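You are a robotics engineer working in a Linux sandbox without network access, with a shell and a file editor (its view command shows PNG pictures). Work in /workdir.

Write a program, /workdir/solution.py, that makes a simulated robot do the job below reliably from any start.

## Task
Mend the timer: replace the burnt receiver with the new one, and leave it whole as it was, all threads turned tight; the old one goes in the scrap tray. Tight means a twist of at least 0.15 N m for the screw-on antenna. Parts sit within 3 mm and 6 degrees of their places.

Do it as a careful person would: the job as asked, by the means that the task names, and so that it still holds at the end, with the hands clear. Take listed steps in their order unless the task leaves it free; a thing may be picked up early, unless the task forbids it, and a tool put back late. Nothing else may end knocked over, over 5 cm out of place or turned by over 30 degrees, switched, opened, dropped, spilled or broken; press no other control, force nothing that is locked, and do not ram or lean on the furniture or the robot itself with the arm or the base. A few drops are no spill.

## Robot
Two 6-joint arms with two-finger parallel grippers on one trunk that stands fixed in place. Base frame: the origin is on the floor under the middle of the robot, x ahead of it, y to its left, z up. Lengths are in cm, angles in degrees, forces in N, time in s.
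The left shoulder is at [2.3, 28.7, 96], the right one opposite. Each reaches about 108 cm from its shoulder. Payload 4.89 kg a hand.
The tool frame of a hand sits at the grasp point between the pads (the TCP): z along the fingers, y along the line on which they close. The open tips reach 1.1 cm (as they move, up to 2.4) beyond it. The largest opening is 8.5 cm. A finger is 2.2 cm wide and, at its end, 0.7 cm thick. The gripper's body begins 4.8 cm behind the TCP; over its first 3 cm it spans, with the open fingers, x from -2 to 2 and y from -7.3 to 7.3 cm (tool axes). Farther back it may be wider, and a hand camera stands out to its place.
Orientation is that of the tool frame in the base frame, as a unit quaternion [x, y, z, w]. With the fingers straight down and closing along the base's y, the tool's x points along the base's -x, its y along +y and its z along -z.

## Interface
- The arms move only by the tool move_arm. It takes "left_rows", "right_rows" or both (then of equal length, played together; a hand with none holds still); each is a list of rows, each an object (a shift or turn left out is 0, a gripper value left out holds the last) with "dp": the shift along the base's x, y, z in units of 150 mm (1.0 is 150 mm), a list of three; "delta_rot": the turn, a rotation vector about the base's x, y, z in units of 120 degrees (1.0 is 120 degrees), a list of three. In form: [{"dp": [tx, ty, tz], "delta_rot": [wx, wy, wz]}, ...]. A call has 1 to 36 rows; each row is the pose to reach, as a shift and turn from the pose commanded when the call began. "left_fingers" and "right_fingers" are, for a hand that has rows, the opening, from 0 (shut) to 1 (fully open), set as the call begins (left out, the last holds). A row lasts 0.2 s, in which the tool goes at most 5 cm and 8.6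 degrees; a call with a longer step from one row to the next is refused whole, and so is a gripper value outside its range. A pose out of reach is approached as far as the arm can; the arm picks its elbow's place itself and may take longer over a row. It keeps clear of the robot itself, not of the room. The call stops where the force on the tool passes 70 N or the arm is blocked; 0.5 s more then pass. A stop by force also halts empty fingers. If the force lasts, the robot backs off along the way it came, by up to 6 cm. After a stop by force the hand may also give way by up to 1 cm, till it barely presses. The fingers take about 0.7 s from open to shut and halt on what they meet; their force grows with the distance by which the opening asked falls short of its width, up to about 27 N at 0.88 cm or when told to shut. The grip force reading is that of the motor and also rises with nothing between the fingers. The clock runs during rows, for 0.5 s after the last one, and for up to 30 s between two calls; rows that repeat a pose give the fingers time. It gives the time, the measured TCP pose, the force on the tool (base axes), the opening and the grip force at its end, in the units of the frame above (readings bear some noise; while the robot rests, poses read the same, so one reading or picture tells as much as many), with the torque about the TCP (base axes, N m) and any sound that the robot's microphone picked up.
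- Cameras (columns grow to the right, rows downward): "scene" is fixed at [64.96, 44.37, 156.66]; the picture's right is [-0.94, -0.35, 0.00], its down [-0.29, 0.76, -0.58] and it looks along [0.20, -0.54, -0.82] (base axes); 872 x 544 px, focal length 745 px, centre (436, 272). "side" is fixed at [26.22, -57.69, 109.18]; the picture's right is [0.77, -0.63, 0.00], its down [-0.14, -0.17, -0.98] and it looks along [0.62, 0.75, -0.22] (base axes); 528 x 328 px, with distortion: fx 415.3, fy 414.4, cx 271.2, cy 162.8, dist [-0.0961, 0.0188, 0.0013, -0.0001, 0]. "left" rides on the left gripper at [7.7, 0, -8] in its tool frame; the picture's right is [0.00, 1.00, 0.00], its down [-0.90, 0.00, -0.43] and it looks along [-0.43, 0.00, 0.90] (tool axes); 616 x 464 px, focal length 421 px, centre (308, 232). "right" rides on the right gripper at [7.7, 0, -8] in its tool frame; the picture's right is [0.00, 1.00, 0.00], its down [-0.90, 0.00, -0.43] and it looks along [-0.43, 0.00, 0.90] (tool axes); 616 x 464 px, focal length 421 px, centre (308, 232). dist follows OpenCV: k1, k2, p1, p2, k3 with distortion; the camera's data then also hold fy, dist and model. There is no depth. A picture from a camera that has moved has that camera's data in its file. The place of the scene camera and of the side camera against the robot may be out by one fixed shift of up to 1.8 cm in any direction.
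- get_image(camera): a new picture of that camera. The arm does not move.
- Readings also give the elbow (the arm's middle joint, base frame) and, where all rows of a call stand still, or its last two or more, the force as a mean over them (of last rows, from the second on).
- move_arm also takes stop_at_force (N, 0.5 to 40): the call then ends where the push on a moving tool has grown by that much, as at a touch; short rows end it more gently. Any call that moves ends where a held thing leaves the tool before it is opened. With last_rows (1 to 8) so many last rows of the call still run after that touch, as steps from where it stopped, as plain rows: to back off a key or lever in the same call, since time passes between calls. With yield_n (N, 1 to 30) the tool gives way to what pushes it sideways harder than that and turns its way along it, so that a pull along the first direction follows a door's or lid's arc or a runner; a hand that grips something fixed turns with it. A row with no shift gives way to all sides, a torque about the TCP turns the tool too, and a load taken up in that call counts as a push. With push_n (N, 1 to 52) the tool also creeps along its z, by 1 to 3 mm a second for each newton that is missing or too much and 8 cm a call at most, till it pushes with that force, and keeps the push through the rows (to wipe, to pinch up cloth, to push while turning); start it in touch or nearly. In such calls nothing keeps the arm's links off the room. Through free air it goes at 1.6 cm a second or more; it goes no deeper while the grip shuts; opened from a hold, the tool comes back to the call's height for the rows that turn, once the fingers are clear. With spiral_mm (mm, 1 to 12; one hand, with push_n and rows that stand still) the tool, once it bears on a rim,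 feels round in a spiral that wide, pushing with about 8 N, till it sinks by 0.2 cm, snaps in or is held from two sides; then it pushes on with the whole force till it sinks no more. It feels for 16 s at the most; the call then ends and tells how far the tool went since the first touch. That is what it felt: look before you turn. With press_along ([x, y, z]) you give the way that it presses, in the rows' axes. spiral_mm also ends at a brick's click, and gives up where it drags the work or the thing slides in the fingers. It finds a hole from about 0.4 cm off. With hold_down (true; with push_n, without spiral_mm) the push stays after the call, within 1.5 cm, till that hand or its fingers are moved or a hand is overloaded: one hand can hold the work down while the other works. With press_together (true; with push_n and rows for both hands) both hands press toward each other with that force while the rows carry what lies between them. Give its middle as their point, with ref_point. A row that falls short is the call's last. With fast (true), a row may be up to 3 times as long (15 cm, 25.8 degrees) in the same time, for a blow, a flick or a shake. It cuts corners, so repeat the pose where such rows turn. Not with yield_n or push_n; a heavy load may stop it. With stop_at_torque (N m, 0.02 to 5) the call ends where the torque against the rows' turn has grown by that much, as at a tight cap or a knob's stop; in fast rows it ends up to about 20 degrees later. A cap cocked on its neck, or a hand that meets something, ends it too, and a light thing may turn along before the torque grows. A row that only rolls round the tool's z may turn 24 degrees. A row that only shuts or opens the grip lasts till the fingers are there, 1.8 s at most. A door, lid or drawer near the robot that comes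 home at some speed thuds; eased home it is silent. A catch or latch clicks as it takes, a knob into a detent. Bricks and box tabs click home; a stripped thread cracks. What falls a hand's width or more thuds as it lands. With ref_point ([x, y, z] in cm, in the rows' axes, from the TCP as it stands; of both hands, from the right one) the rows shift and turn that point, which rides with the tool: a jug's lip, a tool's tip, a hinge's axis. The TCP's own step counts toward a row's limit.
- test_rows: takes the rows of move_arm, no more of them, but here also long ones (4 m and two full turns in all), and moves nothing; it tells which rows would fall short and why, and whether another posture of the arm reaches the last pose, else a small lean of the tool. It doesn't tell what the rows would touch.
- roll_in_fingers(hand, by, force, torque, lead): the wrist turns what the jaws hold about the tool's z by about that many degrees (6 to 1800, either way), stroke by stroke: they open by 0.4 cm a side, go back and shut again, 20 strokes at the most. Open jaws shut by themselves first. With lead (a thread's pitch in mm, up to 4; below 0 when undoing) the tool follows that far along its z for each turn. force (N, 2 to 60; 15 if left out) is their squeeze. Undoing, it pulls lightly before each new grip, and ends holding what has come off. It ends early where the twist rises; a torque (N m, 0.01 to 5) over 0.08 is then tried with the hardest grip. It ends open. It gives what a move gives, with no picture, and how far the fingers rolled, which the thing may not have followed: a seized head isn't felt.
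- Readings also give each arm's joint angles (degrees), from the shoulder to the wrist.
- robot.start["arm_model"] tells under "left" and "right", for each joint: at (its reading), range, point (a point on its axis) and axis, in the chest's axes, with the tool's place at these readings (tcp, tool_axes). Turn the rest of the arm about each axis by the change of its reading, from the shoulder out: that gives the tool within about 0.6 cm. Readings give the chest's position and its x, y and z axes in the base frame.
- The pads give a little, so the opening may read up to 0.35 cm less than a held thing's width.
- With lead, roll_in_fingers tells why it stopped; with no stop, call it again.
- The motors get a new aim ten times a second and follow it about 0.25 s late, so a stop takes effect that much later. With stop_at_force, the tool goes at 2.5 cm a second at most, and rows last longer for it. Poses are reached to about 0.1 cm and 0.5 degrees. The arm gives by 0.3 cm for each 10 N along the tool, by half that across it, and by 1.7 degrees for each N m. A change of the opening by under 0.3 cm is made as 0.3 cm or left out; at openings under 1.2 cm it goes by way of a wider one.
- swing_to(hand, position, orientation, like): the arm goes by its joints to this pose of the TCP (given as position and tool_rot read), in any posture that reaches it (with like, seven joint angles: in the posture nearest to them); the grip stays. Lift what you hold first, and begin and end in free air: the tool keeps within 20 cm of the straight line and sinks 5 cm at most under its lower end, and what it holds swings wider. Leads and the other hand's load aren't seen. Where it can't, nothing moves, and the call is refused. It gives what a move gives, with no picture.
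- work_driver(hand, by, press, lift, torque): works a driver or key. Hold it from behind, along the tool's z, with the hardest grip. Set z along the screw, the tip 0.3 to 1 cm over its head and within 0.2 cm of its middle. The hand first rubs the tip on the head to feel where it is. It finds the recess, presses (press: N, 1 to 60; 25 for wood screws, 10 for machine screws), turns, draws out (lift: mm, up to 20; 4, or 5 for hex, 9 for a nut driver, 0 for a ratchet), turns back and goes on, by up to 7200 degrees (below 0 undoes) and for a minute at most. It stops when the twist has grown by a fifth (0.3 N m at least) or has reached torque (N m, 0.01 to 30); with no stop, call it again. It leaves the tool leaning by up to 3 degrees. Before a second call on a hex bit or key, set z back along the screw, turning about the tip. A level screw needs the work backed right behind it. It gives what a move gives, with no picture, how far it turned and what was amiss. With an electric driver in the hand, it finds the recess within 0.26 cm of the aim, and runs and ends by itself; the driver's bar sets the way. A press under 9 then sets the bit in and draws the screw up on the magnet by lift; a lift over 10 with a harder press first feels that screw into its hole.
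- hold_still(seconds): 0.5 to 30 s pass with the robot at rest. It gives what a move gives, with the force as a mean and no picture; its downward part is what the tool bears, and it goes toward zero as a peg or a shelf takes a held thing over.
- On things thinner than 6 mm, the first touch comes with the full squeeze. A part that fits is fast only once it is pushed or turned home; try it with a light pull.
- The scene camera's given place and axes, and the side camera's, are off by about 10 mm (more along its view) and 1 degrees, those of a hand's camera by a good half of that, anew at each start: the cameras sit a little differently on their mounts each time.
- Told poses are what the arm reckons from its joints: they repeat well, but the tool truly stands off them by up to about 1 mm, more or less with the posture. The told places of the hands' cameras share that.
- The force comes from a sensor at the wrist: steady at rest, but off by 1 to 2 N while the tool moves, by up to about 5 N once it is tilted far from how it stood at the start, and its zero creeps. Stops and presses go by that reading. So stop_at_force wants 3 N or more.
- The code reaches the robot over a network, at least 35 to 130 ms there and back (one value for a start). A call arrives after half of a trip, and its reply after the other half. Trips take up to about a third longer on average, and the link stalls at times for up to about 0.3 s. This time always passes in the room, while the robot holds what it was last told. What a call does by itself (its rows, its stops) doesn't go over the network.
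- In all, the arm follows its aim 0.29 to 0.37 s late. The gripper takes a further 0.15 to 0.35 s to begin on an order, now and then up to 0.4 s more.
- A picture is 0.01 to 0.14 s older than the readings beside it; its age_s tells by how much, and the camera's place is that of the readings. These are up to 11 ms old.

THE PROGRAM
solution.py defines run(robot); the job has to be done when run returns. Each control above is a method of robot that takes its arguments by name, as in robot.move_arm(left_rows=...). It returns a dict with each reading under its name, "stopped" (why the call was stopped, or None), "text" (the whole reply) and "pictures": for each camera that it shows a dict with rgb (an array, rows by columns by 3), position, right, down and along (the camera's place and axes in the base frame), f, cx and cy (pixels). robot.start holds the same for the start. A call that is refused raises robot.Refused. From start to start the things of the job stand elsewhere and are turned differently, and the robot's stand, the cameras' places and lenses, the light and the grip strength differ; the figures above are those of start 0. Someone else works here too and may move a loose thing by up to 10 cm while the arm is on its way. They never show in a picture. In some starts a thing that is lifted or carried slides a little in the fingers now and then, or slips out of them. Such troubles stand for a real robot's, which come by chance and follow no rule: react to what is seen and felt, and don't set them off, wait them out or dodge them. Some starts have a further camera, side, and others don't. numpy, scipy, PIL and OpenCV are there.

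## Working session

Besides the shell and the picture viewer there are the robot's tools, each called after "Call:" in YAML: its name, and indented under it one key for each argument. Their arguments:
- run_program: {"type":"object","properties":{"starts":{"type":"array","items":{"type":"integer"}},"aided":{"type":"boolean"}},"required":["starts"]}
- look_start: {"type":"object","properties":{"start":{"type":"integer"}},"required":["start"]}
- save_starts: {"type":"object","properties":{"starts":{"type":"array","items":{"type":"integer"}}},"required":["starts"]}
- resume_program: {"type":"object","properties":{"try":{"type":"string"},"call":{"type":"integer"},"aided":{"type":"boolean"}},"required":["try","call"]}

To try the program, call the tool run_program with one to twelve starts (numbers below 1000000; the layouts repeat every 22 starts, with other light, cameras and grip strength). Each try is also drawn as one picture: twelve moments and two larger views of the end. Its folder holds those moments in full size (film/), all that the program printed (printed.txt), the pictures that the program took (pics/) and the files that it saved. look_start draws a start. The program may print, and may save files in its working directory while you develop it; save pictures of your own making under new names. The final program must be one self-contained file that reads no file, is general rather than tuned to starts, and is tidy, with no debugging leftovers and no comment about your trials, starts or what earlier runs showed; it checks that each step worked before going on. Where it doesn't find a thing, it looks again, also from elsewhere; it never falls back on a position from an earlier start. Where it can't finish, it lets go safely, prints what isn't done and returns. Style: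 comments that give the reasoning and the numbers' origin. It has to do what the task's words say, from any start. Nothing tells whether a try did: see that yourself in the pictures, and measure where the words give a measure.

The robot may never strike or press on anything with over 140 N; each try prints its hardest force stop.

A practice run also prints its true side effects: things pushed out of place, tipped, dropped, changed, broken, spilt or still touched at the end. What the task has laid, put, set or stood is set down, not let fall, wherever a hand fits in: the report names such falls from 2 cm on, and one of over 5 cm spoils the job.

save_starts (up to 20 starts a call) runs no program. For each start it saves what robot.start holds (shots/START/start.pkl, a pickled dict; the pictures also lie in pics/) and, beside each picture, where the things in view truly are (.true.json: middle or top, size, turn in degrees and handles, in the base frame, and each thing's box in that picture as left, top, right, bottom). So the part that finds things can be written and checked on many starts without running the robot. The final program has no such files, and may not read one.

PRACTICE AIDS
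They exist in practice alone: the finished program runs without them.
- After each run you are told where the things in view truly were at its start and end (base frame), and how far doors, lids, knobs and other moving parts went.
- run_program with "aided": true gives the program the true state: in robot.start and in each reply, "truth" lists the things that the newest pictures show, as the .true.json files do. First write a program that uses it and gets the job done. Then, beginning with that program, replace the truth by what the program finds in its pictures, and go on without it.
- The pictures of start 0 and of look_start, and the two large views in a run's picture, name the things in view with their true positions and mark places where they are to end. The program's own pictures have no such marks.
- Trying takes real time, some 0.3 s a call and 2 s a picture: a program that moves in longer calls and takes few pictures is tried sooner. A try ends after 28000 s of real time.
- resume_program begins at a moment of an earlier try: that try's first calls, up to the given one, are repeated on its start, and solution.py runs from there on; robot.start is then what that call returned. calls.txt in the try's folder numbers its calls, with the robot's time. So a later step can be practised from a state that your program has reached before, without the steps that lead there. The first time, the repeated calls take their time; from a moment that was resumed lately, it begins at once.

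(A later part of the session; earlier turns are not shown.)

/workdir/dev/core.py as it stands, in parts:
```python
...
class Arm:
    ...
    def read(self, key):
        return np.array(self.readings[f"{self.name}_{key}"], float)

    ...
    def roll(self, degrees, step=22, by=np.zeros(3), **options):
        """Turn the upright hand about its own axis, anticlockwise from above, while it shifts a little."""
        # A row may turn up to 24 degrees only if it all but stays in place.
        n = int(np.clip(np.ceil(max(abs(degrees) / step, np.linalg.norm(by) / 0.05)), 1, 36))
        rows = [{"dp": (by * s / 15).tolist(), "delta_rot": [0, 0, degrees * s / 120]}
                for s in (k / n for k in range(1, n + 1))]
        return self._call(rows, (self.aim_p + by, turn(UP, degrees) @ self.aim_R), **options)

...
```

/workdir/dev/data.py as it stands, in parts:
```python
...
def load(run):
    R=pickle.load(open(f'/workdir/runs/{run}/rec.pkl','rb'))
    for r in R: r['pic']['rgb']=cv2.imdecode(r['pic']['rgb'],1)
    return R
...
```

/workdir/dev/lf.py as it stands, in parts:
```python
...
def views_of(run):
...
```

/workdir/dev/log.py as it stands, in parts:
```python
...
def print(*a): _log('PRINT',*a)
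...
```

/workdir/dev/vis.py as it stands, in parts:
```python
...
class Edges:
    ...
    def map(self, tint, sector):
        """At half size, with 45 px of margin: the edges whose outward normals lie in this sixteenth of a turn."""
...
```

```bash
cd /workdir/dev; cat vis.py; cat log.py; cat lf.py; cat off.py; cat tl.py
```

```text
# ---------------------------------------------------------------- shapes
# Colour steps (inside minus outside) that mark an edge; ANY takes a step of any colour.
ORANGE, RED, GREEN, BRASS = unit([1, 0, -1]), unit([1, -1, 0]), unit([-1, 2, -1]), unit([1, 1, -2])
DARK, ANY = unit([-1, -1, -1]), np.zeros(3)


class Shape:
    """A thing as points along its edges, in its own frame, and the boxes that may hide them.

    Each point has its edge's direction, the normals of the two faces that meet there, the way into the thing and
    the tint. crease is 1 if the edge shows between two visible faces too, 0 if only as outline, -1 for a flat mark.
    """

    def __init__(self):
        self.rows, self.solids = [], []

    def edge(self, a, b, n1, n2, inward, tint, crease, gap):
        a, b = np.array(a, float), np.array(b, float)
        n = max(1, int(round(np.linalg.norm(b - a) / gap)))
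        for s in (np.arange(n) + 0.5) / n:
            self.rows.append(np.r_[a + (b - a) * s, unit(b - a), n1, n2, inward, tint, crease])

    def box(self, low, high, tint, gap=0.4, crease=True, trim=0.1, skip=()):
        """The twelve edges of a box, less their rounded ends; skip lists faces as (axis, sign)."""
        ends, eye = {-1: np.array(low, float), 1: np.array(high, float)}, np.eye(3)
        self.solids.append((ends[-1], ends[1]))
        for k in range(3):
            i, j = (k + 1) % 3, (k + 2) % 3
            for si in (-1, 1):
                for sj in (-1, 1):
                    if (i, si) in skip or (j, sj) in skip or high[k] - low[k] < 3 * trim:
                        continue
                    at = eye[i] * ends[si][i] + eye[j] * ends[sj][j]
                    self.edge(at + eye[k] * (low[k] + trim), at + eye[k] * (high[k] - trim), eye[i] * si,
                              eye[j] * sj, -eye[i] * si - eye[j] * sj, tint, crease, gap)
        return self

    def patch(self, points, normal, tint, gap):
        """A flat mark on a face."""
        points = np.array(points, float)
        for a, b in zip(points, np.roll(points, -1, 0)):
            inward = np.cross(normal, b - a)
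            inward *= np.sign(inward @ (points.mean(0) - a))
            self.edge(a, b, normal, -np.array(normal), unit(inward), tint, -1, gap)
        return self

    def lathe(self, profile, tint, sides=36):
        """A round body from (radius, height) pairs, bottom to top; only its outline counts."""
        out = lambda k: np.array([np.cos(2 * np.pi * k / sides), np.sin(2 * np.pi * k / sides), 0.0])
        slopes = [(0, -1)] + [unit([z1 - z0, r0 - r1]) for (r0, z0), (r1, z1) in zip(profile, profile[1:])] + [(0, 1)]
        face = lambda i, k: out(k + 0.5) * slopes[i][0] + UP * slopes[i][1]
        for k in range(sides):
            for i, (r, z) in enumerate(profile):
                self.edge(out(k) * r + UP * z, out(k + 1) * r + UP * z, face(i, k), face(i + 1, k),
                          -face(i, k) - face(i + 1, k), tint, False, 9)
                if i:
                    self.edge(out(k) * profile[i - 1][0] + UP * profile[i - 1][1], out(k) * r + UP * z,
                              face(i, k - 1), face(i, k), -out(k), tint, False, 0.25)
        # Boxes inscribed in its lowest part stand in for it where it hides something.
        (r, low), (_, high) = profile[:2]
        self.solids += [(-out(k) * r + UP * low, out(k) * r + UP * high) for k in np.arange(1, 6) * sides / 24]
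        return self

    def done(self):
        rows = np.array(self.rows)
        self.at, self.along, self.n1, self.n2, self.inward, self.tint = (rows[:, k:k + 3] for k in range(0, 18, 3))
        self.crease = rows[:, 18]
        self.low, self.high = self.at.min(0), self.at.max(0)
        self.middle = (self.low + self.high) / 2
        return self

    def about_middle(self, R):
        return frame(self.middle, R) @ frame(-self.middle)

    def resting(self, R):
        """The pose in which it lies on the plane z = 0 when turned by R, its middle over the origin."""
        return frame(-np.r_[(R @ self.middle)[:2], (self.at @ R[2]).min()], R)


def behind(eye, points, boxes, margin=0.04):
    """Which points are hidden from the eye by one of the boxes."""
    ray = points - eye
    ray = np.where(np.abs(ray) < 1e-9, 1e-9, ray)
    hidden = np.zeros(len(points), bool)
    for low, high in boxes:
        a, b = (low + margin - eye) / ray, (high - margin - eye) / ray
        near, far = np.minimum(a, b).max(1), np.maximum(a, b).min(1)
        hidden |= (near < far) & (near < 1) & (far > 0)
    return hidden


def sunk(points, others):
    """Which points lie more than 0.25 cm deep in one of the other (shape, pose)."""
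    inside = np.zeros(len(points), bool)
    for shape, pose in others:
        local = apply(np.linalg.inv(pose), points)
        for low, high in shape.solids:
            inside |= (np.abs(local - (low + high) / 2) < np.abs(high - low) / 2 - 0.25).all(1)
    return inside


# ---------------------------------------------------------------- pictures
def camera_frame(picture):
    axes = np.c_[picture["right"], picture["down"], picture["along"]]
    return frame(picture["position"], Rotation.from_matrix(axes).as_matrix())


class View:
    """A picture with the place of its camera; for a hand camera also the hand's pose and opening."""

    def __init__(self, picture, arm=None):
        rgb, self.f = picture["rgb"], picture["f"]
        self.centre = np.array([picture["cx"], picture["cy"]]) - 0.5      # told from the first pixel's corner
        if "dist" in picture:
            lens = lambda fy: np.array([[self.f, 0, self.centre[0]], [0, fy, self.centre[1]], [0, 0, 1]])
            rgb = cv2.undistort(rgb, lens(picture["fy"]), np.array(picture["dist"], float), None, lens(self.f))
        self.rgb = rgb.astype(np.float32)
        self.smooth = cv2.GaussianBlur(self.rgb, (0, 0), 0.7)
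        self.size = rgb.shape[1::-1]
        self.arm, self.told = arm, camera_frame(picture)
        if arm:
            self.hand, self.width = arm.pose, arm.width

    @property
    def camera(self):
        return self.hand @ self.arm.mount if self.arm else self.told

    def pixels(self, points):
        """Where points in the camera's frame lie in the picture."""
        return points[..., :2] / np.maximum(points[..., 2:], 0.5) * self.f + self.centre

    def project(self, points):
        return self.pixels(apply(np.linalg.inv(self.camera), points))

    def pixel_area(self, point):
        """How many cm2 a pixel covers as far off as this point."""
        return (np.linalg.norm(point - self.camera[:3, 3]) / self.f) ** 2

    def hit(self, pixel, height):
        """The points at this height that the pixels show."""
        pixel = np.asarray(pixel, float)
        camera = self.camera
        ray = np.concatenate([(pixel - self.centre) / self.f, np.ones_like(pixel[..., :1])], -1) @ camera[:3, :3].T
        return camera[:3, 3] + ray * (height - camera[2, 3]) / np.minimum(ray[..., 2:], -0.02)

    def covered(self, clouds):
        """The pixels inside the outlines of these clouds of points."""
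        mask = np.zeros(self.size[::-1], np.uint8)
        for points in clouds:
            cv2.fillConvexPoly(mask, cv2.convexHull(self.project(points).astype(np.int32)), 1)
        return mask > 0

    def open_sight(self, clouds=()):
        """The pixels that neither the fingers nor the clouds cover."""
        boxes = finger_boxes(self.width) if self.arm else ()
        fingers = [apply(self.hand, corners(low - 0.25, high + 0.25)) for low, high in boxes]
        return ~self.covered(fingers + list(clouds))

    def clear(self, points, pad=0.1):
        """Which points (base frame) are in the picture and not behind the fingers."""
        uv = self.project(points)
        ok = np.all((uv > 3) & (uv < np.array(self.size) - 4), 1)
        if self.arm:
            inverse = np.linalg.inv(self.hand)
            ok &= ~behind(apply(inverse, self.camera[:3, 3]), apply(inverse, points), finger_boxes(self.width), -pad)
        return ok


def tip_depth(opening):
    """How far the fingertips reach beyond the TCP: 2.4 cm when nearly shut, 1.1 cm when wide open."""
    return 2.4 - 1.3 * (max(opening - 1.2, 0) / 7.3) ** 2


def finger_boxes(opening):
    """Pad (2.2 by 0.7 cm, as told), finger and knuckle (as the cameras show them) of both sides, in the tool frame."""
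    y, z = opening / 2, tip_depth(opening)
    right = [((-1.1, y, z - 3.75), (1.1, y + 0.7, z)), ((-0.75, y, z - 6), (0.75, y + 1.4, z - 0.9)),
             ((-1.9, y, z - 7), (1.9, y + 3.2, z - 4.2))]
    right = [(np.array(a), np.array(b)) for a, b in right]
    return right + [(np.array([a[0], -b[1], a[2]]), np.array([b[0], -a[1], b[2]])) for a, b in right]


def outline(shape, pose, view, others=()):
    """The edge points that the view should show, with their pixels, outward normals and tints."""
    eye = apply(np.linalg.inv(pose), view.camera[:3, 3])
    to_eye = eye - shape.at
    to_eye /= np.linalg.norm(to_eye, axis=1, keepdims=True)
    f1, f2 = (to_eye * shape.n1).sum(1), (to_eye * shape.n2).sum(1)
    rim = np.where(shape.crease < 0, f1 > 0.2, (f1 > 0) != (f2 > 0))
    keep = np.flatnonzero(rim | ((shape.crease > 0) & (np.minimum(f1, f2) > 0.15)))
    points = apply(pose, shape.at[keep])
    ok = ~behind(eye, shape.at[keep], shape.solids) & view.clear(points)
    for other, other_pose in others:
        inverse = np.linalg.inv(other_pose)
        ok &= ~behind(apply(inverse, view.camera[:3, 3]), apply(inverse, points), other.solids, -0.1)
    keep, points = keep[ok], points[ok]
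    uv = view.project(points)
    along = view.project(points + 0.02 * shape.along[keep] @ pose[:3, :3].T) - uv
    inward = view.project(points + 0.02 * shape.inward[keep] @ pose[:3, :3].T) - uv
    normal = along[:, ::-1] * [1, -1] / (np.linalg.norm(along, axis=1, keepdims=True) + 1e-9)
    normal *= np.where((normal * inward).sum(1) > 0, -1, 1)[:, None]
    return keep, uv, normal, shape.tint[keep] * rim[keep, None]


def sample(image, uv):
    """The image's values between its pixels, for an array of points of any shape."""
    uv = np.asarray(uv, np.float32)
    flat = uv.reshape(-1, 2)
    rows = -(-len(flat) // 1000)                      # remap takes no side longer than 32767
    grid = np.resize(flat, (max(rows, 1), 1000, 2))
    out = cv2.remap(image, grid, None, cv2.INTER_LINEAR, borderMode=cv2.BORDER_REPLICATE)
    return out.reshape(-1, *image.shape[2:])[:len(flat)].reshape(uv.shape[:-1] + image.shape[2:])


def nearest_edges(view, uv, normal, tint, reach):
    """Along each normal: how far off the best colour step lies (px), and how strong it is."""
    offsets = np.arange(-reach - 1, reach + 1.01, 0.5)
    line = uv[:, None] + normal[:, None] * offsets[:, None]
    side = (normal[:, ::-1] * [1, -1])[:, None]
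    colours = sum(sample(view.smooth, line + side * k) for k in (-1, 0, 1)) / 3
    step = colours[:, :-2] - colours[:, 2:]
    strength = np.where(tint.any(1)[:, None], (step * tint[:, None]).sum(2), np.linalg.norm(step, axis=2))
    offsets = offsets[1:-1]
    peak = (strength[:, 1:-1] >= strength[:, :-2]) & (strength[:, 1:-1] > strength[:, 2:])
    # The root keeps a strong edge nearby from outbidding a fair one in the right place.
    score = np.sqrt(np.maximum(strength[:, 1:-1], 0)) * peak * np.exp(-0.7 * (offsets[1:-1] / reach) ** 2)
    k, n = score.argmax(1) + 1, np.arange(len(uv))
    a, b, c = strength[n, k - 1], strength[n, k], strength[n, k + 1]
    shift = np.clip(0.25 * (a - c) / np.minimum(a - 2 * b + c, -1e-6), -0.3, 0.3)
    return offsets[k] + shift, np.where(score.max(1) > 0, b, 0)


def fit(shape, views, pose, spread, reaches=(8, 5, 3, 2, 2), others=(), axes=None):
    """Pull a shape's edges onto the pictures' edges, which are sought within `reaches` px in turn.

    spread tells how far the given pose may be off (cm, degrees; along and about the thing's own axes
    or the given ones), 0 for what is fixed. Returns the pose and the share of its edges found.
    """
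    free = np.flatnonzero(spread)
    spread = np.array(spread, float)[free]
    pivot = frame(apply(pose, shape.middle), pose[:3, :3] if axes is None else axes)
    inside = np.linalg.inv(pivot) @ pose
    moved = lambda x: pivot @ step_of(np.eye(6)[:, free] @ x) @ inside
    x, share = np.zeros(len(free)), 0.0

    def across(x, found):
        return np.concatenate([(view.project(apply(moved(x), shape.at[keep])) * normal).sum(1)
                               for view, keep, normal in found])

    for reach in reaches:
        found, goal, weight = [], [], []
        for view in views:
            keep, uv, normal, tint = outline(shape, moved(x), view, others)
            if len(keep):
                offset, strength = nearest_edges(view, uv, normal, tint, reach)
                found.append((view, keep, normal))
                goal.append((uv * normal).sum(1) + offset)
                weight.append(np.clip((strength - 2) / 8, 0, 1))   # steps under 2 grey levels are grain
        if sum(map(len, goal)) < 12:
            return moved(x), 0.0
        goal, weight = np.concatenate(goal), np.concatenate(weight)
        now = across(x, found)
        J = np.array([(across(x + d, found) - now) / 0.01 for d in np.eye(len(x)) * 0.01]).T
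        dx = np.zeros(len(x))
        for scale in (reach, reach / 2, reach / 3, reach / 4, reach / 4):
            # Neighbouring edge points err together, so each counts as good to about 2 px only.
            w = weight / (1 + ((goal - now - J @ dx) / scale) ** 2) ** 2 / 4
            dx = np.linalg.solve(J.T * w @ J + np.diag(spread ** -2), J.T * w @ (goal - now) - x / spread ** 2)
        x = x + dx
        # An edge counts as found if a clear step lies within the pictures' blur of it, about 1.2 px.
        share = np.mean(np.minimum(weight * 2, 1) * (np.abs(goal - across(x, found)) < 1.2))
    return moved(x), share


def slide(shape, view, pose, reach, blur, axes=None):
    """Shift a pose by up to `reach` cm, across the view or along two given axes, to where its edges
    show best when seen `blur` px coarsely. Returns a score of at most 1 and the pose."""
    keep, uv, normal, tint = outline(shape, pose, view)
    if len(keep) < 12:
        return -1.0, pose
    uv, normal, tint = (a[::1 + len(keep) // 120] for a in (uv, normal, tint))
    axes = view.camera[:3, :2].T if axes is None else axes
    middle = apply(pose, shape.middle)
    per_cm = view.project(middle + axes) - view.project(middle)
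    n = int(np.ceil(reach * np.linalg.norm(per_cm, axis=1).max() / blur * 1.4))
    grid = np.linspace(-reach, reach, 2 * n + 1)
    moves = np.stack(np.meshgrid(grid, grid), -1).reshape(-1, 2)
    at, out = uv[:, None] + moves @ per_cm, normal[:, None] * blur
    step = sample(view.smooth, at - out) - sample(view.smooth, at + out)
    strength = np.where(tint.any(1)[:, None], (step * tint[:, None]).sum(2), np.linalg.norm(step, axis=2) - 5)
    # Steps count up to 30 grey levels, so that one glaring edge can't outweigh the rest of the outline.
    score = cv2.GaussianBlur(np.clip(strength / 30, -0.3, 1).mean(0).reshape(len(grid), -1), (0, 0), 0.8)
    return score.max(), frame(moves[score.argmax()] @ axes) @ pose


class Edges:
    """A picture's edges, sorted by direction and tint and smeared by `blur` px, to try many poses quickly."""

    def __init__(self, view, blur, valid):
        self.view, self.blur, self.maps = view, blur, {}
        # The colour steps over 2 px along both axes, and for ANY those of the colour that steps most.
        smooth = cv2.GaussianBlur(view.rgb, (0, 0), 0.9)
        steps = np.stack([cv2.Sobel(smooth, -1, *way, scale=-0.25) for way in ((1, 0), (0, 1))], 2)
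        self.steps = steps * valid[..., None, None]
        colour = (self.steps ** 2).sum(2).argmax(2)
        self.strongest = 1.5 * np.take_along_axis(self.steps, colour[..., None, None], 3)[..., 0]

    def map(self, tint, sector):
        """At half size, with 45 px of margin: the edges whose outward normals lie in this sixteenth of a turn."""
        if (tint, sector) not in self.maps:
            step = np.tensordot(self.steps, np.float32(tint), 1) if any(tint) else self.strongest
            out, aside = cv2.split(cv2.transform(step, turn(UP, -22.5 * sector)[:2, :2]))
            strength = np.clip(((out if any(tint) else np.abs(out) - 2) - 1.5 * np.abs(aside)) / 12, 0, 1)
            wide = cv2.dilate(cv2.GaussianBlur(strength, (0, 0), 0.8), np.ones((self.blur, self.blur)))
            self.maps[tint, sector] = np.pad(cv2.GaussianBlur(wide, (0, 0), self.blur / 2)[::2, ::2], 45)
        return self.maps[tint, sector]

    def scores(self, shape, pose, shifts, others):
        """How well the shape's edges show, at most 1, when they are moved in the picture by each of the shifts."""
        _, uv, normal, tint = (a[::1 + len(a) // 50] for a in outline(shape, pose, self.view, others))
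        sectors = np.round(np.degrees(np.arctan2(normal[:, 1], normal[:, 0])) / 22.5).astype(int) % 16
        total = np.zeros((91, 91), np.float32)
        for (x, y), colour, sector in zip(np.round(uv / 2).astype(int).tolist(), tint.tolist(), sectors.tolist()):
            total += self.map(tuple(colour), sector)[y:y + 91, x:x + 91]
        return sample(total, shifts / 2 + 45) / max(len(uv), 12)


def likeliest(scored):
    """The (score, pose) pair with the highest score."""
    return max(scored, key=lambda pair: pair[0])


def best_of(scored, count=1):
    """The best few poses of (score, pose) pairs."""
    return [pose for _, pose in sorted(scored, key=lambda pair: -pair[0])[:count]]


def blobs(mask):
    """Middle pixel and pixel count of each patch in the mask, the largest first."""
    mask = cv2.morphologyEx(mask.astype(np.uint8), cv2.MORPH_CLOSE, np.ones((5, 5)))
    _, _, stats, middles = cv2.connectedComponentsWithStats(mask)
    return sorted(zip(middles[1:], stats[1:, cv2.CC_STAT_AREA]), key=lambda blob: -blob[1])


def hued(view, low, high, saturation=0.4):
    """The pixels with a hue between two angles: red is at 0 degrees, orange at 25, yellow at 60, green at 120."""
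    hue, sat, value = cv2.split(cv2.cvtColor(view.smooth / 255, cv2.COLOR_RGB2HSV))
    return (wrap(hue) > low) & (wrap(hue) < high) & (sat > saturation) & (value > 0.1)


def blackish(view):
    """Less than half as bright as most of the picture, but neither coloured, like the board, nor a thin line."""
    value = view.smooth.max(2)
    dark = (value < 0.5 * np.percentile(value, 65)) & (np.ptp(view.smooth, axis=2) < 0.3 * value + 3)
    return ndimage.binary_opening(dark, np.ones((5, 5)))


# ---- dev only
import pickle as _pk, traceback as _tb, time as _tm, base64 as _b64, zlib as _zl
np.set_printoptions(precision=2, suppress=True, linewidth=200)
_L=[]; _REC=[]; _TR={'truth':[]}; _J={}; _TAG=['']; _N=[0]; _SNAP=[]
_RESUME=globals().get('_RESUME'); _HOOK=globals().get('_HOOK')
def _log(*a):
    _L.append(' '.join(str(x) for x in a))
_HALF={'timer cover':2.6,'receiver':1.9,'burnt receiver':1.9,'screw-on antenna':2.05,'card holder':.75,'scrap tray':1.2}
_NAME={'antenna':'screw-on antenna','cover':'timer cover','burnt receiver':'burnt receiver','new receiver':'receiver','holder':'card holder','scrap tray':'scrap tray'}
def _err(thing):
    if thing is None or thing.pose is None: return ''
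    n=_NAME[thing.name]; c=apply(thing.pose,UP*_HALF[n]); ts=[t for t in _TR['truth'] if t['name']==n and 'centre' in t]
    s=f"{thing.name} at {c} yaw {heading(thing.pose[:3,0]):.1f} tilt {np.degrees(np.arccos(np.clip(thing.pose[2,2],-1,1))):.1f}"
    if not ts: return s
    t=min(ts,key=lambda t:np.linalg.norm(c-t['centre']))
    return s+f" ERR {c-t['centre']} dyaw {wrap(heading(thing.pose[:3,0])-t['yaw']-90,90):.1f} truetilt {t['tilt']}"
_oc=Arm._call
def _call(A,rows,end,**o):
    try: return _oc(A,rows,end,**o)
    finally:
        _N[0]+=1; r=A.readings; oo={k[-12:]:(round(v,2) if not isinstance(v,list) else '') for k,v in o.items()}
        _log(f"    {A.name[0]} #{_N[0]} t{r['time']} n{len(rows)} {oo or ''} p{A.p} e{A.p-end[0]} F{A.read('mean force' if A.name+'_mean force' in r else 'force').round(1)} Mz{A.read('moment')[2]} w{A.width}",(r['stopped'] or '')[:110],r.get('heard','') or '')
Arm._call=_call
def _picture(A):
    r=A.robot.get_image(camera=A.name); v=View(r['pictures'][A.name],A); _TR['truth']=r.get('truth',[]); _N[0]+=1
    p=dict(r['pictures'][A.name]); p['rgb']=cv2.imencode('.png',p['rgb'])[1]; J=_J['job']
    _REC.append(dict(tag=_TAG[0],hand=A.name,cam=A.name,pic=p,p=A.p,R=A.R,w=A.width,truth=_TR['truth'],time=A.readings['time'],mount=A.mount,timer=A.timer,
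        held=A.held and A.held.name,hold=A.hold,poses={t.name:(t.pose,t.known) for t in J.things},slot=J.slot))
    _log(f"   pic {len(_REC)-1}"); return v
Arm.picture=_picture
_SH=[]
_of=fit
def fit(*a,**k):
    r=_of(*a,**k); _SH.append(r[1]); return r
def _state(J):
    return dict(timer=J.timer,slot=J.slot,map=J.map and {k:(v.astype(np.float16) if k=='clear' else v) for k,v in J.map.__dict__.items()},able=[a.name for a in J.able],things={t.name:(t.pose,t.known) for t in J.things},
        arms={a.name:dict(mount=a.mount,timer=a.timer,held=a.held and a.held.name,hold=a.hold,grip=a.grip and tuple(a.grip),held_width=a.held_width,aim_p=a.aim_p,aim_R=a.aim_R) for a in J.arms})
def _restore(J,S):
    J.timer,J.slot=S['timer'],S['slot']; J.map=TableMap.__new__(TableMap); J.map.__dict__.update(S['map']); J.map.clear=J.map.clear.astype(float); J.able=[a for a in J.arms if a.name in S['able']]
    for t in J.things: t.pose,t.known=S['things'][t.name]
    for a in J.arms:
        a.__dict__.update(S['arms'][a.name]); a.held=next((t for t in J.things if t.name==a.held),None); a.grip=a.grip and a.held and min(a.held.grips,key=lambda g:np.abs(g.pose-a.grip[0]).sum())
_STEPS='find_timer antenna_off cover_off spot_burnt burnt_out new_in cover_on antenna_on'.split()
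def _wrap(name,after=None,top=False):
    f=getattr(Job,name,None)
    if f is None: return
    def g(J,*a,**k):
        _J['job']=J; n=len(_SH); t0=_tm.process_time()
        if name in _STEPS:
            if _RESUME and not _SNAP and _STEPS.index(name)<_STEPS.index(_RESUME['step']): return
            _SNAP.append(dict(step=name,call=_N[0],state=_state(J),start=_J['start']))
        if top: _TAG[0]=name; _log('STEP',name,[x.name for x in a if hasattr(x,'name')],f'snap {len(_SNAP)-1} call {_N[0]}')
        try: r=f(J,*a,**k)
        except (Astray,Failed) as e:
            if not hasattr(e,'told'): e.told=1; _log('  !!',name,type(e).__name__,e,'share %.2f'%max(_SH[n:],default=0))
            raise
        if after and (x:=after(J,r,*a)) is not None: _log('  ',name,x,'share %.2f'%max(_SH[n:],default=0),'%.1fs'%(_tm.process_time()-t0))
        return r
    setattr(Job,name,g)
def _timer(T): return f"{T[:3,3]} {heading(T[:3,0]):.2f}" if T is not None else None
_DONE={'new_in':'card','cover_on':'cover','antenna_on':'antenna'}
for _n in _STEPS+['find','leave']: _wrap(_n,(lambda J,r,*a:_err(a[0])) if _n=='find' else (lambda J,r,*a,_n=_n:'RESULT '+_err(getattr(J,_DONE[_n]))) if _n in _DONE else None,top=True)
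_wrap('survey',lambda J,r,A,*a:f"{A.name} {len(r)} timer {_timer(A.timer)} mount {(np.linalg.inv(A.told_mount)@A.mount)[:3,3]}")
_wrap('track',lambda J,r,A,t,*a:_err(t))
_wrap('measure_hold',lambda J,r,A,*a:f"hold {apply(A.hold,A.held.shape.middle)} "+_err(A.held))
_wrap('measure_board',lambda J,r,A,*a:_timer(A.timer))
_wrap('take',lambda J,r,A,t,g:f"{A.name} hold {apply(A.hold,A.held.shape.middle)} grip {rotvec(g.pose[:3,:3]@DOWN).round(0)} {g.opening}")
_wrap('inspect',lambda J,r,t,spot:f"{t.name} spot {spot} -> share {r[0]:.2f} at {apply(r[1],t.shape.middle)} z {r[1][:3,2]}")
_wrap('put',lambda J,r,*a:'done')
_wrap('sweep',lambda J,r,t:f"{r} to {t.middle}")
_wrap('rests',lambda J,r,*a:f"{sum(np.isfinite(c) for c,_ in r)} of {len(r)}")
_init=Job.__init__
def _jinit(J,robot):
    class F: start=_RESUME['start'] if _RESUME else robot.start
    _J['start']={k:({n:{**p,'rgb':None} for n,p in v.items()} if k=='pictures' else v) for k,v in F.start.items() if k!='truth'}
    _init(J,F); J.robot=robot
    for a in J.arms: a.robot=robot
    if _RESUME: _restore(J,_RESUME['state']); J.arms[0].readings.update(robot.hold_still(seconds=.5)); _N[0]=_RESUME['call']+1
Job.__init__=_jinit
_run=run
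_print=print
def print(*a): _log('PRINT',*a)
def run(robot):
    if _HOOK: _HOOK()
    try: _run(robot)
    except SystemExit: pass
    except Exception as e:
        _log(_tb.format_exc()); _print('EXC',repr(e)[:200])
    finally:
        open('log.txt','w').write('\n'.join(_L)); _pk.dump(_REC,open('rec.pkl','wb')); _pk.dump(_SNAP,open('snap.pkl','wb'))
        _print([l.strip()[3:80] for l in _L if '!!' in l][:8],[l[6:60] for l in _L if l.startswith('PRINT')][-1:])
exec(open('/workdir/dev/tl.py').read().split("if __name__")[0])
def views_of(run):
    R=[r for r in load(run)]; J=job(run,1); V=[]
    for r in R:
        if r['tag']!='find_timer': break
        A=next(a for a in J.arms if a.name==r['hand'])
        if A not in J.able: continue
        v=View(r['pic'],A); v.hand,v.width=frame(r['p'],r['R']),r['w']; V.append(v)
    L=[t for r in R for t in r['truth'] if 'leaflet' in t['name'] and 'centre' in t]
    T=J.timer; L=min(L,key=lambda t:np.linalg.norm(T[:3,3]-t['centre'])); c=apply(np.linalg.inv(T),L['centre']); yaw=np.radians(L['yaw']+90-heading(T[:3,0]))
    return J,V,(-np.tan(yaw),c[0]+np.tan(yaw)*c[1]-10.3/np.cos(yaw),c[1])
if __name__=='__main__':
    ims=[]
    for run in sys.argv[1:]:
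        J,V,true=views_of(run); g=J.map.grid; cells=np.stack(np.meshgrid(g,g,[0.],indexing='ij'),-1)[:,:,0]
        W=[v for v in V if v.camera[2,3]>J.table+30]
        for v in W[:2]:
            uv=v.project(apply(J.timer,cells)); im=(sample(v.smooth,uv)*(sample(np.pad(v.open_sight()[3:-3,3:-3],3).astype(np.uint8)*255,uv)>250)[...,None]).astype(np.uint8); ims.append(im[::-1,::-1])
        m=np.dstack([J.map.bare*255]*3).astype(np.uint8); x=np.clip(np.round((true[0]*g+true[1]+40)*4).astype(int),0,319); m[x,np.arange(320)]=(255,0,0); ims.append(m[::-1,::-1])
    sheet(ims,6,.75)
import pickle,sys,time
exec(open('/workdir/solution.py').read())
def job(run,k):
    S=pickle.load(open(f'/workdir/runs/{run}/snap.pkl','rb'))[k]
    class F: start=S['start']
    J=Job(F); _restore(J,S['state']); _J['job']=J; return J
def gs(g): return g and (rotvec(g.pose[:3,:3]@DOWN).round(0).tolist(),g.opening)
print=_print
# offline: locate + plan for each DROP case.  usage: tl.py PATTERN [name]
exec(open('/workdir/dev/off.py').read())
import glob,os
sys.path.insert(0,'/workdir/dev'); from data import *
def cases(pat):
    for d in sorted(glob.glob('/workdir/runs/'+pat)):
        run=os.path.basename(d); A=None
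        for l in open(d+'/log.txt'):
            if l.startswith('DROP'):
                A=A or load(run); k=int(l.split()[-1]); name=l[5:l.index(' from')]
                if len(A[k:k+3])==3: yield run,k,name,A[k:k+3]
def setup(run,R):
    J=job(run,1); r=R[0]; J.slot=r['slot']; V=[]
    for t in J.things: t.pose,t.known=r['poses'][t.name]
    for r in R:
        A=next(a for a in J.arms if a.name==r['hand']); A.timer=r['timer']; v=View(r['pic'],A); v.hand,v.width=frame(r['p'],r['R']),r['w']; v.truth=r['truth']; V.append(v)
    return J,A,V
def goals_of(J,t):
    if t is J.antenna: return ANTENNA_GRIPS,spun([(0,J.on_timer(None,SEAT_ANTENNA))],step=45)
    if t is J.cover: return COVER_GRIPS,spun([(0,J.on_timer(None,SEAT_COVER))],step=180)
    if t is J.card: return t.grips,spun([(0,J.socket())],step=180)
    return t.grips,spun([(0,raised(J.tray.pose,.4))],[np.eye(4)]+t.stances)
def chain(J,t):
    out=[]; grips,goals=goals_of(J,t); t0=time.time()
    for _ in range(4):
        usable,places=grips,goals
        for _ in range(4):
            arm,grip,place=J.plan(t,usable,places)
            if arm: break
            usable,places=t.grips,J.rests(t,usable,places)
        else: out.append('NONE'); break
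        out.append(f"{arm.name[0]} w{grip.width} c{grip.cost} ->z{place[:3,2].round(0)}")
        if places is goals: break
        t.pose=place
    return ' | '.join(out)+' %.0fs'%(time.time()-t0)
if __name__=='__main__':
  for run,k,name,R in cases(sys.argv[1]):
    if len(sys.argv)>2 and sys.argv[2] not in name: continue
    J,A,V=setup(run,R); th=next(t for t in J.things if t.name==name); t0=time.time()
    guess=apply(th.pose,UP*_HALF[_NAME[name]]); tr=min((t for v in V for t in v.truth if t['name']==_NAME[name] and 'centre' in t),key=lambda t:np.linalg.norm(t['centre']-guess))
    it=iter(V); J.look=lambda *a:next(it); J.nearest_arm=lambda p:A; J.leads=lambda t:[np.r_[np.array(tr['centre'][:2])+[1.5,-1],J.table+1.5]]
    try: J.find(th)
    except Failed as e: print(run,k,e,_L[-2:]); continue
    P=th.pose
    print(run,k,name,'err',apply(P,UP*_HALF[_NAME[name]])-tr['centre'],'tilt %.0f/%d'%(np.degrees(np.arccos(P[2,2])),tr['tilt']),[l for l in _L if 'inspect' in l][-1].split('->')[1][:11],'%.0fs'%(time.time()-t0),chain(J,th),flush=True)
```

```bash
cd /workdir/dev; for f in head core vis parts job; do cp $f.py ${f}_v6pre.py; done; ls /workdir/runs | grep -E '^(025|026|027|028)' | tr '\n' ' '; 
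cat > lf2.py <<'EOF'
exec(open('/workdir/dev/lf.py').read().split("if __name__=='__main__':\n    ims")[0])
import glob,os
D={}
for d in sorted(glob.glob('/workdir/runs/02[5-8]_*')):
    run=os.path.basename(d)
    try: J,V,true=views_of(run)
    except Exception as e: print(run,'skip',repr(e)[:60]); continue
    D[run]=dict(bare=J.map.bare,grid=J.map.grid,true=true,old=J.map.leaflet,timer=J.timer)
pickle.dump(D,open('/tmp/maps.pkl','wb'))
for r,d in D.items(): print(r,int(r.split('start')[1])%22,np.round(d['true'],2),np.round(d['old'],2))
EOF
python3 lf2.py
```

```text
025_start54 025_start55 025_start56 025_start57 025_start58 025_start59 025_start60 025_start61 025_start62 025_start63 025_start64 025_start65 026_start65 027_start1 027_start12 027_start14 027_start17 027_start20 027_start4 027_start65 027_start8 028_start66 028_start67 028_start68 028_start69 028_start70 028_start71 028_start72 028_start73 028_start74 028_start75 028_start76 028_start77 025_start54 10 [ 0.1  14.72 -5.66] [ 0.1  14.72]
025_start55 11 [-0.04 18.2  11.73] [-0.04 18.41]
025_start56 12 [ 0.02 18.25 -3.7 ] [ 0.02 18.18]
025_start57 13 [-0.13 10.69 10.13] [-0.12 10.75]
025_start58 14 [-0.11  5.73 -3.24] [ 0.38 13.22]
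025_start59 15 [ 0.12 14.31  3.12] [ 0.12 14.23]
025_start60 16 [-0.09  8.17 -2.06] [-0.4  24.93]
025_start61 17 [ 0.02 17.46  9.17] [ 0.02 17.41]
025_start62 18 [-0.09 11.07 11.38] [-0.02 33.94]
025_start63 19 [-0.27  9.23 -5.67] [-0.28  9.24]
025_start64 20 [ 0.05 11.77 -4.93] [ 0.04 11.7 ]
025_start65 21 [0.01 5.58 6.81] [ 0.02 28.8 ]
026_start65 21 [0.01 5.58 6.81] [ 0.02 28.8 ]
027_start1 1 [-0.07 16.53  5.  ] [-0.08 16.54]
027_start12 12 [ 0.01 18.27 -3.61] [ 0.02 18.18]
027_start14 14 [-0.1   5.7  -3.35] [ 0.4  12.49]
027_start17 17 [ 0.02 17.23  9.3 ] [ 0.02 17.17]
027_start20 20 [ 0.05 11.73 -4.86] [ 0.04 11.66]
027_start4 4 [ 0.14 10.22  9.15] [ 0.14 10.24]
027_start65 21 [0.02 5.55 6.78] [ 0.02 28.75]
027_start8 8 [-0.02 13.01  4.34] [-0.02 12.83]
028_start66 0 [ 0.12 15.23  5.97] [ 0.12 15.16]
028_start67 1 [-0.07 16.5   4.93] [-0.08 16.54]
028_start68 2 [-0.19 11.15  6.37] [-0.2  11.15]
028_start69 3 [-0.07  9.13  2.08] [-0.08  9.2 ]
028_start70 4 [ 0.14 10.17  9.04] [ 0.14 10.25]
028_start71 5 [ 0.19  7.35 13.12] [-0.1  33.24]
028_start72 6 [ 0.07  9.09 -7.28] [0.08 9.19]
028_start73 7 [ 0.07 15.23  3.27] [ 0.08 15.17]
028_start74 8 [-0.02 13.    4.35] [-0.02 12.91]
028_start75 9 [-0.    7.54  8.32] [0.  7.5]
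028_start76 10 [ 0.1  14.78 -5.69] [ 0.1  14.75]
028_start77 11 [-0.03 18.27 11.49] [-0.04 18.5 ]
```

```bash
cd /workdir/dev; cat > lf3.py <<'EOF'
import pickle,numpy as np,cv2
from scipy import ndimage
D=pickle.load(open('/tmp/maps.pkl','rb'))
def est(bare,grid):
    # bare for 1 cm in front, not bare for 1 cm behind
    ends=bare&~np.roll(bare,-1,0)&~np.roll(bare,-4,0)&np.roll(bare,4,0)
    x,y=(grid[k] for k in np.nonzero(ends))
    k=(np.abs(y)<33)&(x>3)
    x,y=x[k],y[k]
    best=[]
    for slope in np.linspace(-.4,.4,41):
        for foot in np.arange(4,24,.25):
            on=np.abs(x-slope*y-foot)<.3
            best.append((on.sum()*.25,slope,foot))
    best.sort(reverse=True)
    n,s,f=best[0]
    on=np.abs(x-s*y-f)<.3
    second=next(b for b in best if abs(b[1]-s)*20+abs(b[2]-f)>3)
    return n,s,f,np.percentile(y[on],[2,98]),second
ims=[]
for r,d in D.items():
    n,s,f,ext,second=est(d['bare'],d['grid']); t=d['true']
    print(r,int(r.split('start')[1])%22,'true',np.round(t,2),'est',round(s,2),f,'len',n,'ext',ext.round(1),'true ext',np.round([t[2]-21,t[2]+21],1),'2nd',np.round(second,2))
    m=np.dstack([d['bare']*255]*3).astype(np.uint8); g=d['grid']; x=np.clip(np.round((t[0]*g+t[1]+40)*4).astype(int),0,319); k=np.abs(g-t[2])<21; m[x[k],np.arange(320)[k]]=(0,0,255); ims.append(m[::-1,::-1].copy())
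    cv2.putText(ims[-1],r,(5,310),0,.5,(0,255,0),1)
keys=list(D); sel=[i for i,r in enumerate(keys) if r.startswith('025') or r.startswith('028')]
im=[ims[i] for i in sel]
cv2.imwrite('/tmp/a.png',cv2.resize(np.vstack([np.hstack(im[i:i+6]) for i in range(0,24,6)]),None,fx=.75,fy=.75,interpolation=cv2.INTER_AREA))
EOF
python3 lf3.py
```

```text
025_start54 10 true [ 0.1  14.72 -5.66] est 0.12 14.75 len 37.5 ext [-24.8  12.5] true ext [-26.7  15.3] 2nd [10.    0.   15.75]
025_start55 11 true [-0.04 18.2  11.73] est -0.04 18.25 len 39.0 ext [-9.  29.5] true ext [-9.3 32.7] 2nd [ 8.25  0.04 16.25]
025_start56 12 true [ 0.02 18.25 -3.7 ] est 0.02 18.0 len 41.5 ext [-23.4  16.9] true ext [-24.7  17.3] 2nd [ 8.25 -0.06 16.5 ]
025_start57 13 true [-0.13 10.69 10.13] est -0.12 10.5 len 39.75 ext [-11.2  28.7] true ext [-10.9  31.1] 2nd [10.5  -0.2  12.25]
025_start58 14 true [-0.11  5.73 -3.24] est -0.1 5.5 len 25.5 ext [-24.7  16.2] true ext [-24.2  17.8] 2nd [8.5 0.  7.5]
025_start59 15 true [ 0.12 14.31  3.12] est 0.12 14.0 len 37.0 ext [-16.   22.3] true ext [-17.9  24.1] 2nd [ 9.25  0.2  12.5 ]
025_start60 16 true [-0.09  8.17 -2.06] est -0.08 8.0 len 40.5 ext [-22.4  16.9] true ext [-23.1  18.9] 2nd [8.5  0.   9.75]
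025_start61 17 true [ 0.02 17.46  9.17] est 0.0 17.25 len 40.25 ext [-11.2  29. ] true ext [-11.8  30.2] 2nd [ 8.25 -0.08 19.  ]
025_start62 18 true [-0.09 11.07 11.38] est -0.08 10.75 len 38.75 ext [-9.7 28.5] true ext [-9.6 32.4] 2nd [11.25 -0.16 12.25]
025_start63 19 true [-0.27  9.23 -5.67] est -0.28 9.0 len 38.75 ext [-28.  11.] true ext [-26.7  15.3] 2nd [ 8.25 -0.2  10.75]
025_start64 20 true [ 0.05 11.77 -4.93] est 0.06 11.5 len 39.75 ext [-24.2  16.2] true ext [-25.9  16.1] 2nd [ 8.25 -0.02 10.  ]
025_start65 21 true [0.01 5.58 6.81] est 0.0 5.75 len 27.0 ext [-14.   27.7] true ext [-14.2  27.8] 2nd [12.5  0.  11.5]
026_start65 21 true [0.01 5.58 6.81] est 0.0 5.75 len 27.0 ext [-14.   27.7] true ext [-14.2  27.8] 2nd [12.5  0.  11.5]
027_start1 1 true [-0.07 16.53  5.  ] est -0.08 16.5 len 41.25 ext [-15.7  24.7] true ext [-16.  26.] 2nd [10.5  0.  15. ]
027_start12 12 true [ 1.000e-02  1.827e+01 -3.610e+00] est 0.02 18.0 len 40.25 ext [-23.2  17. ] true ext [-24.6  17.4] 2nd [ 8.5  -0.06 16.5 ]
027_start14 14 true [-0.1   5.7  -3.35] est -0.1 5.5 len 23.5 ext [-24.8  16.3] true ext [-24.4  17.6] 2nd [ 9.75 -0.2   4.  ]
027_start17 17 true [ 0.02 17.23  9.3 ] est 0.0 17.0 len 41.75 ext [-11.2  29.4] true ext [-11.7  30.3] 2nd [ 8.5   0.08 15.5 ]
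027_start20 20 true [ 0.05 11.73 -4.86] est 0.06 11.5 len 39.5 ext [-24.5  16.2] true ext [-25.9  16.1] 2nd [ 8.   -0.02 10.  ]
027_start4 4 true [ 0.14 10.22  9.15] est 0.14 10.0 len 40.75 ext [-9.4 29.7] true ext [-11.9  30.1] 2nd [ 9.5   0.06 12.  ]
027_start65 21 true [0.02 5.55 6.78] est 0.0 5.5 len 26.75 ext [-14.   27.5] true ext [-14.2  27.8] 2nd [12.75  0.   11.5 ]
027_start8 8 true [-0.02 13.01  4.34] est -0.02 12.75 len 42.75 ext [-16.2  24.6] true ext [-16.7  25.3] 2nd [ 8.    0.08 14.  ]
028_start66 0 true [ 0.12 15.23  5.97] est 0.12 15.0 len 39.5 ext [-13.  27.] true ext [-15.  27.] 2nd [11.   0.2 13.5]
028_start67 1 true [-0.07 16.5   4.93] est -0.08 16.5 len 39.75 ext [-14.8  24.5] true ext [-16.1  25.9] 2nd [10.    0.   14.75]
028_start68 2 true [-0.19 11.15  6.37] est -0.2 11.0 len 40.25 ext [-15.4  24.2] true ext [-14.6  27.4] 2nd [ 9.75 -0.28 12.5 ]
028_start69 3 true [-0.07  9.13  2.08] est -0.08 9.0 len 42.25 ext [-18.9  21.4] true ext [-18.9  23.1] 2nd [8.25 0.   7.5 ]
028_start70 4 true [ 0.14 10.17  9.04] est 0.14 10.0 len 40.5 ext [-9.7 29.4] true ext [-12.  30.] 2nd [ 9.25  0.06 12.  ]
028_start71 5 true [ 0.19  7.35 13.12] est 0.18 7.5 len 29.5 ext [-0.2 29.4] true ext [-7.9 34.1] 2nd [9.5  0.26 6.  ]
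028_start72 6 true [ 0.07  9.09 -7.28] est 0.08 9.0 len 40.75 ext [-26.4  13.4] true ext [-28.3  13.7] 2nd [10.    0.16 10.75]
028_start73 7 true [ 0.07 15.23  3.27] est 0.08 15.0 len 41.5 ext [-15.9  24.4] true ext [-17.7  24.3] 2nd [10.75  0.   16.5 ]
028_start74 8 true [-0.02 13.    4.35] est -0.02 12.75 len 41.75 ext [-15.7  24.2] true ext [-16.6  25.4] 2nd [ 9.75  0.06 11.25]
028_start75 9 true [-0.    7.54  8.32] est 0.0 7.25 len 41.25 ext [-11.9  28.2] true ext [-12.7  29.3] 2nd [10.5  -0.08  8.75]
028_start76 10 true [ 0.1  14.78 -5.69] est 0.12 14.75 len 39.0 ext [-24.   14.5] true ext [-26.7  15.3] 2nd [ 9.    0.   15.75]
028_start77 11 true [-0.03 18.27 11.49] est -0.04 18.25 len 35.75 ext [-9.3 27.3] true ext [-9.5 32.5] 2nd [10.25 -0.12 20.  ]
```

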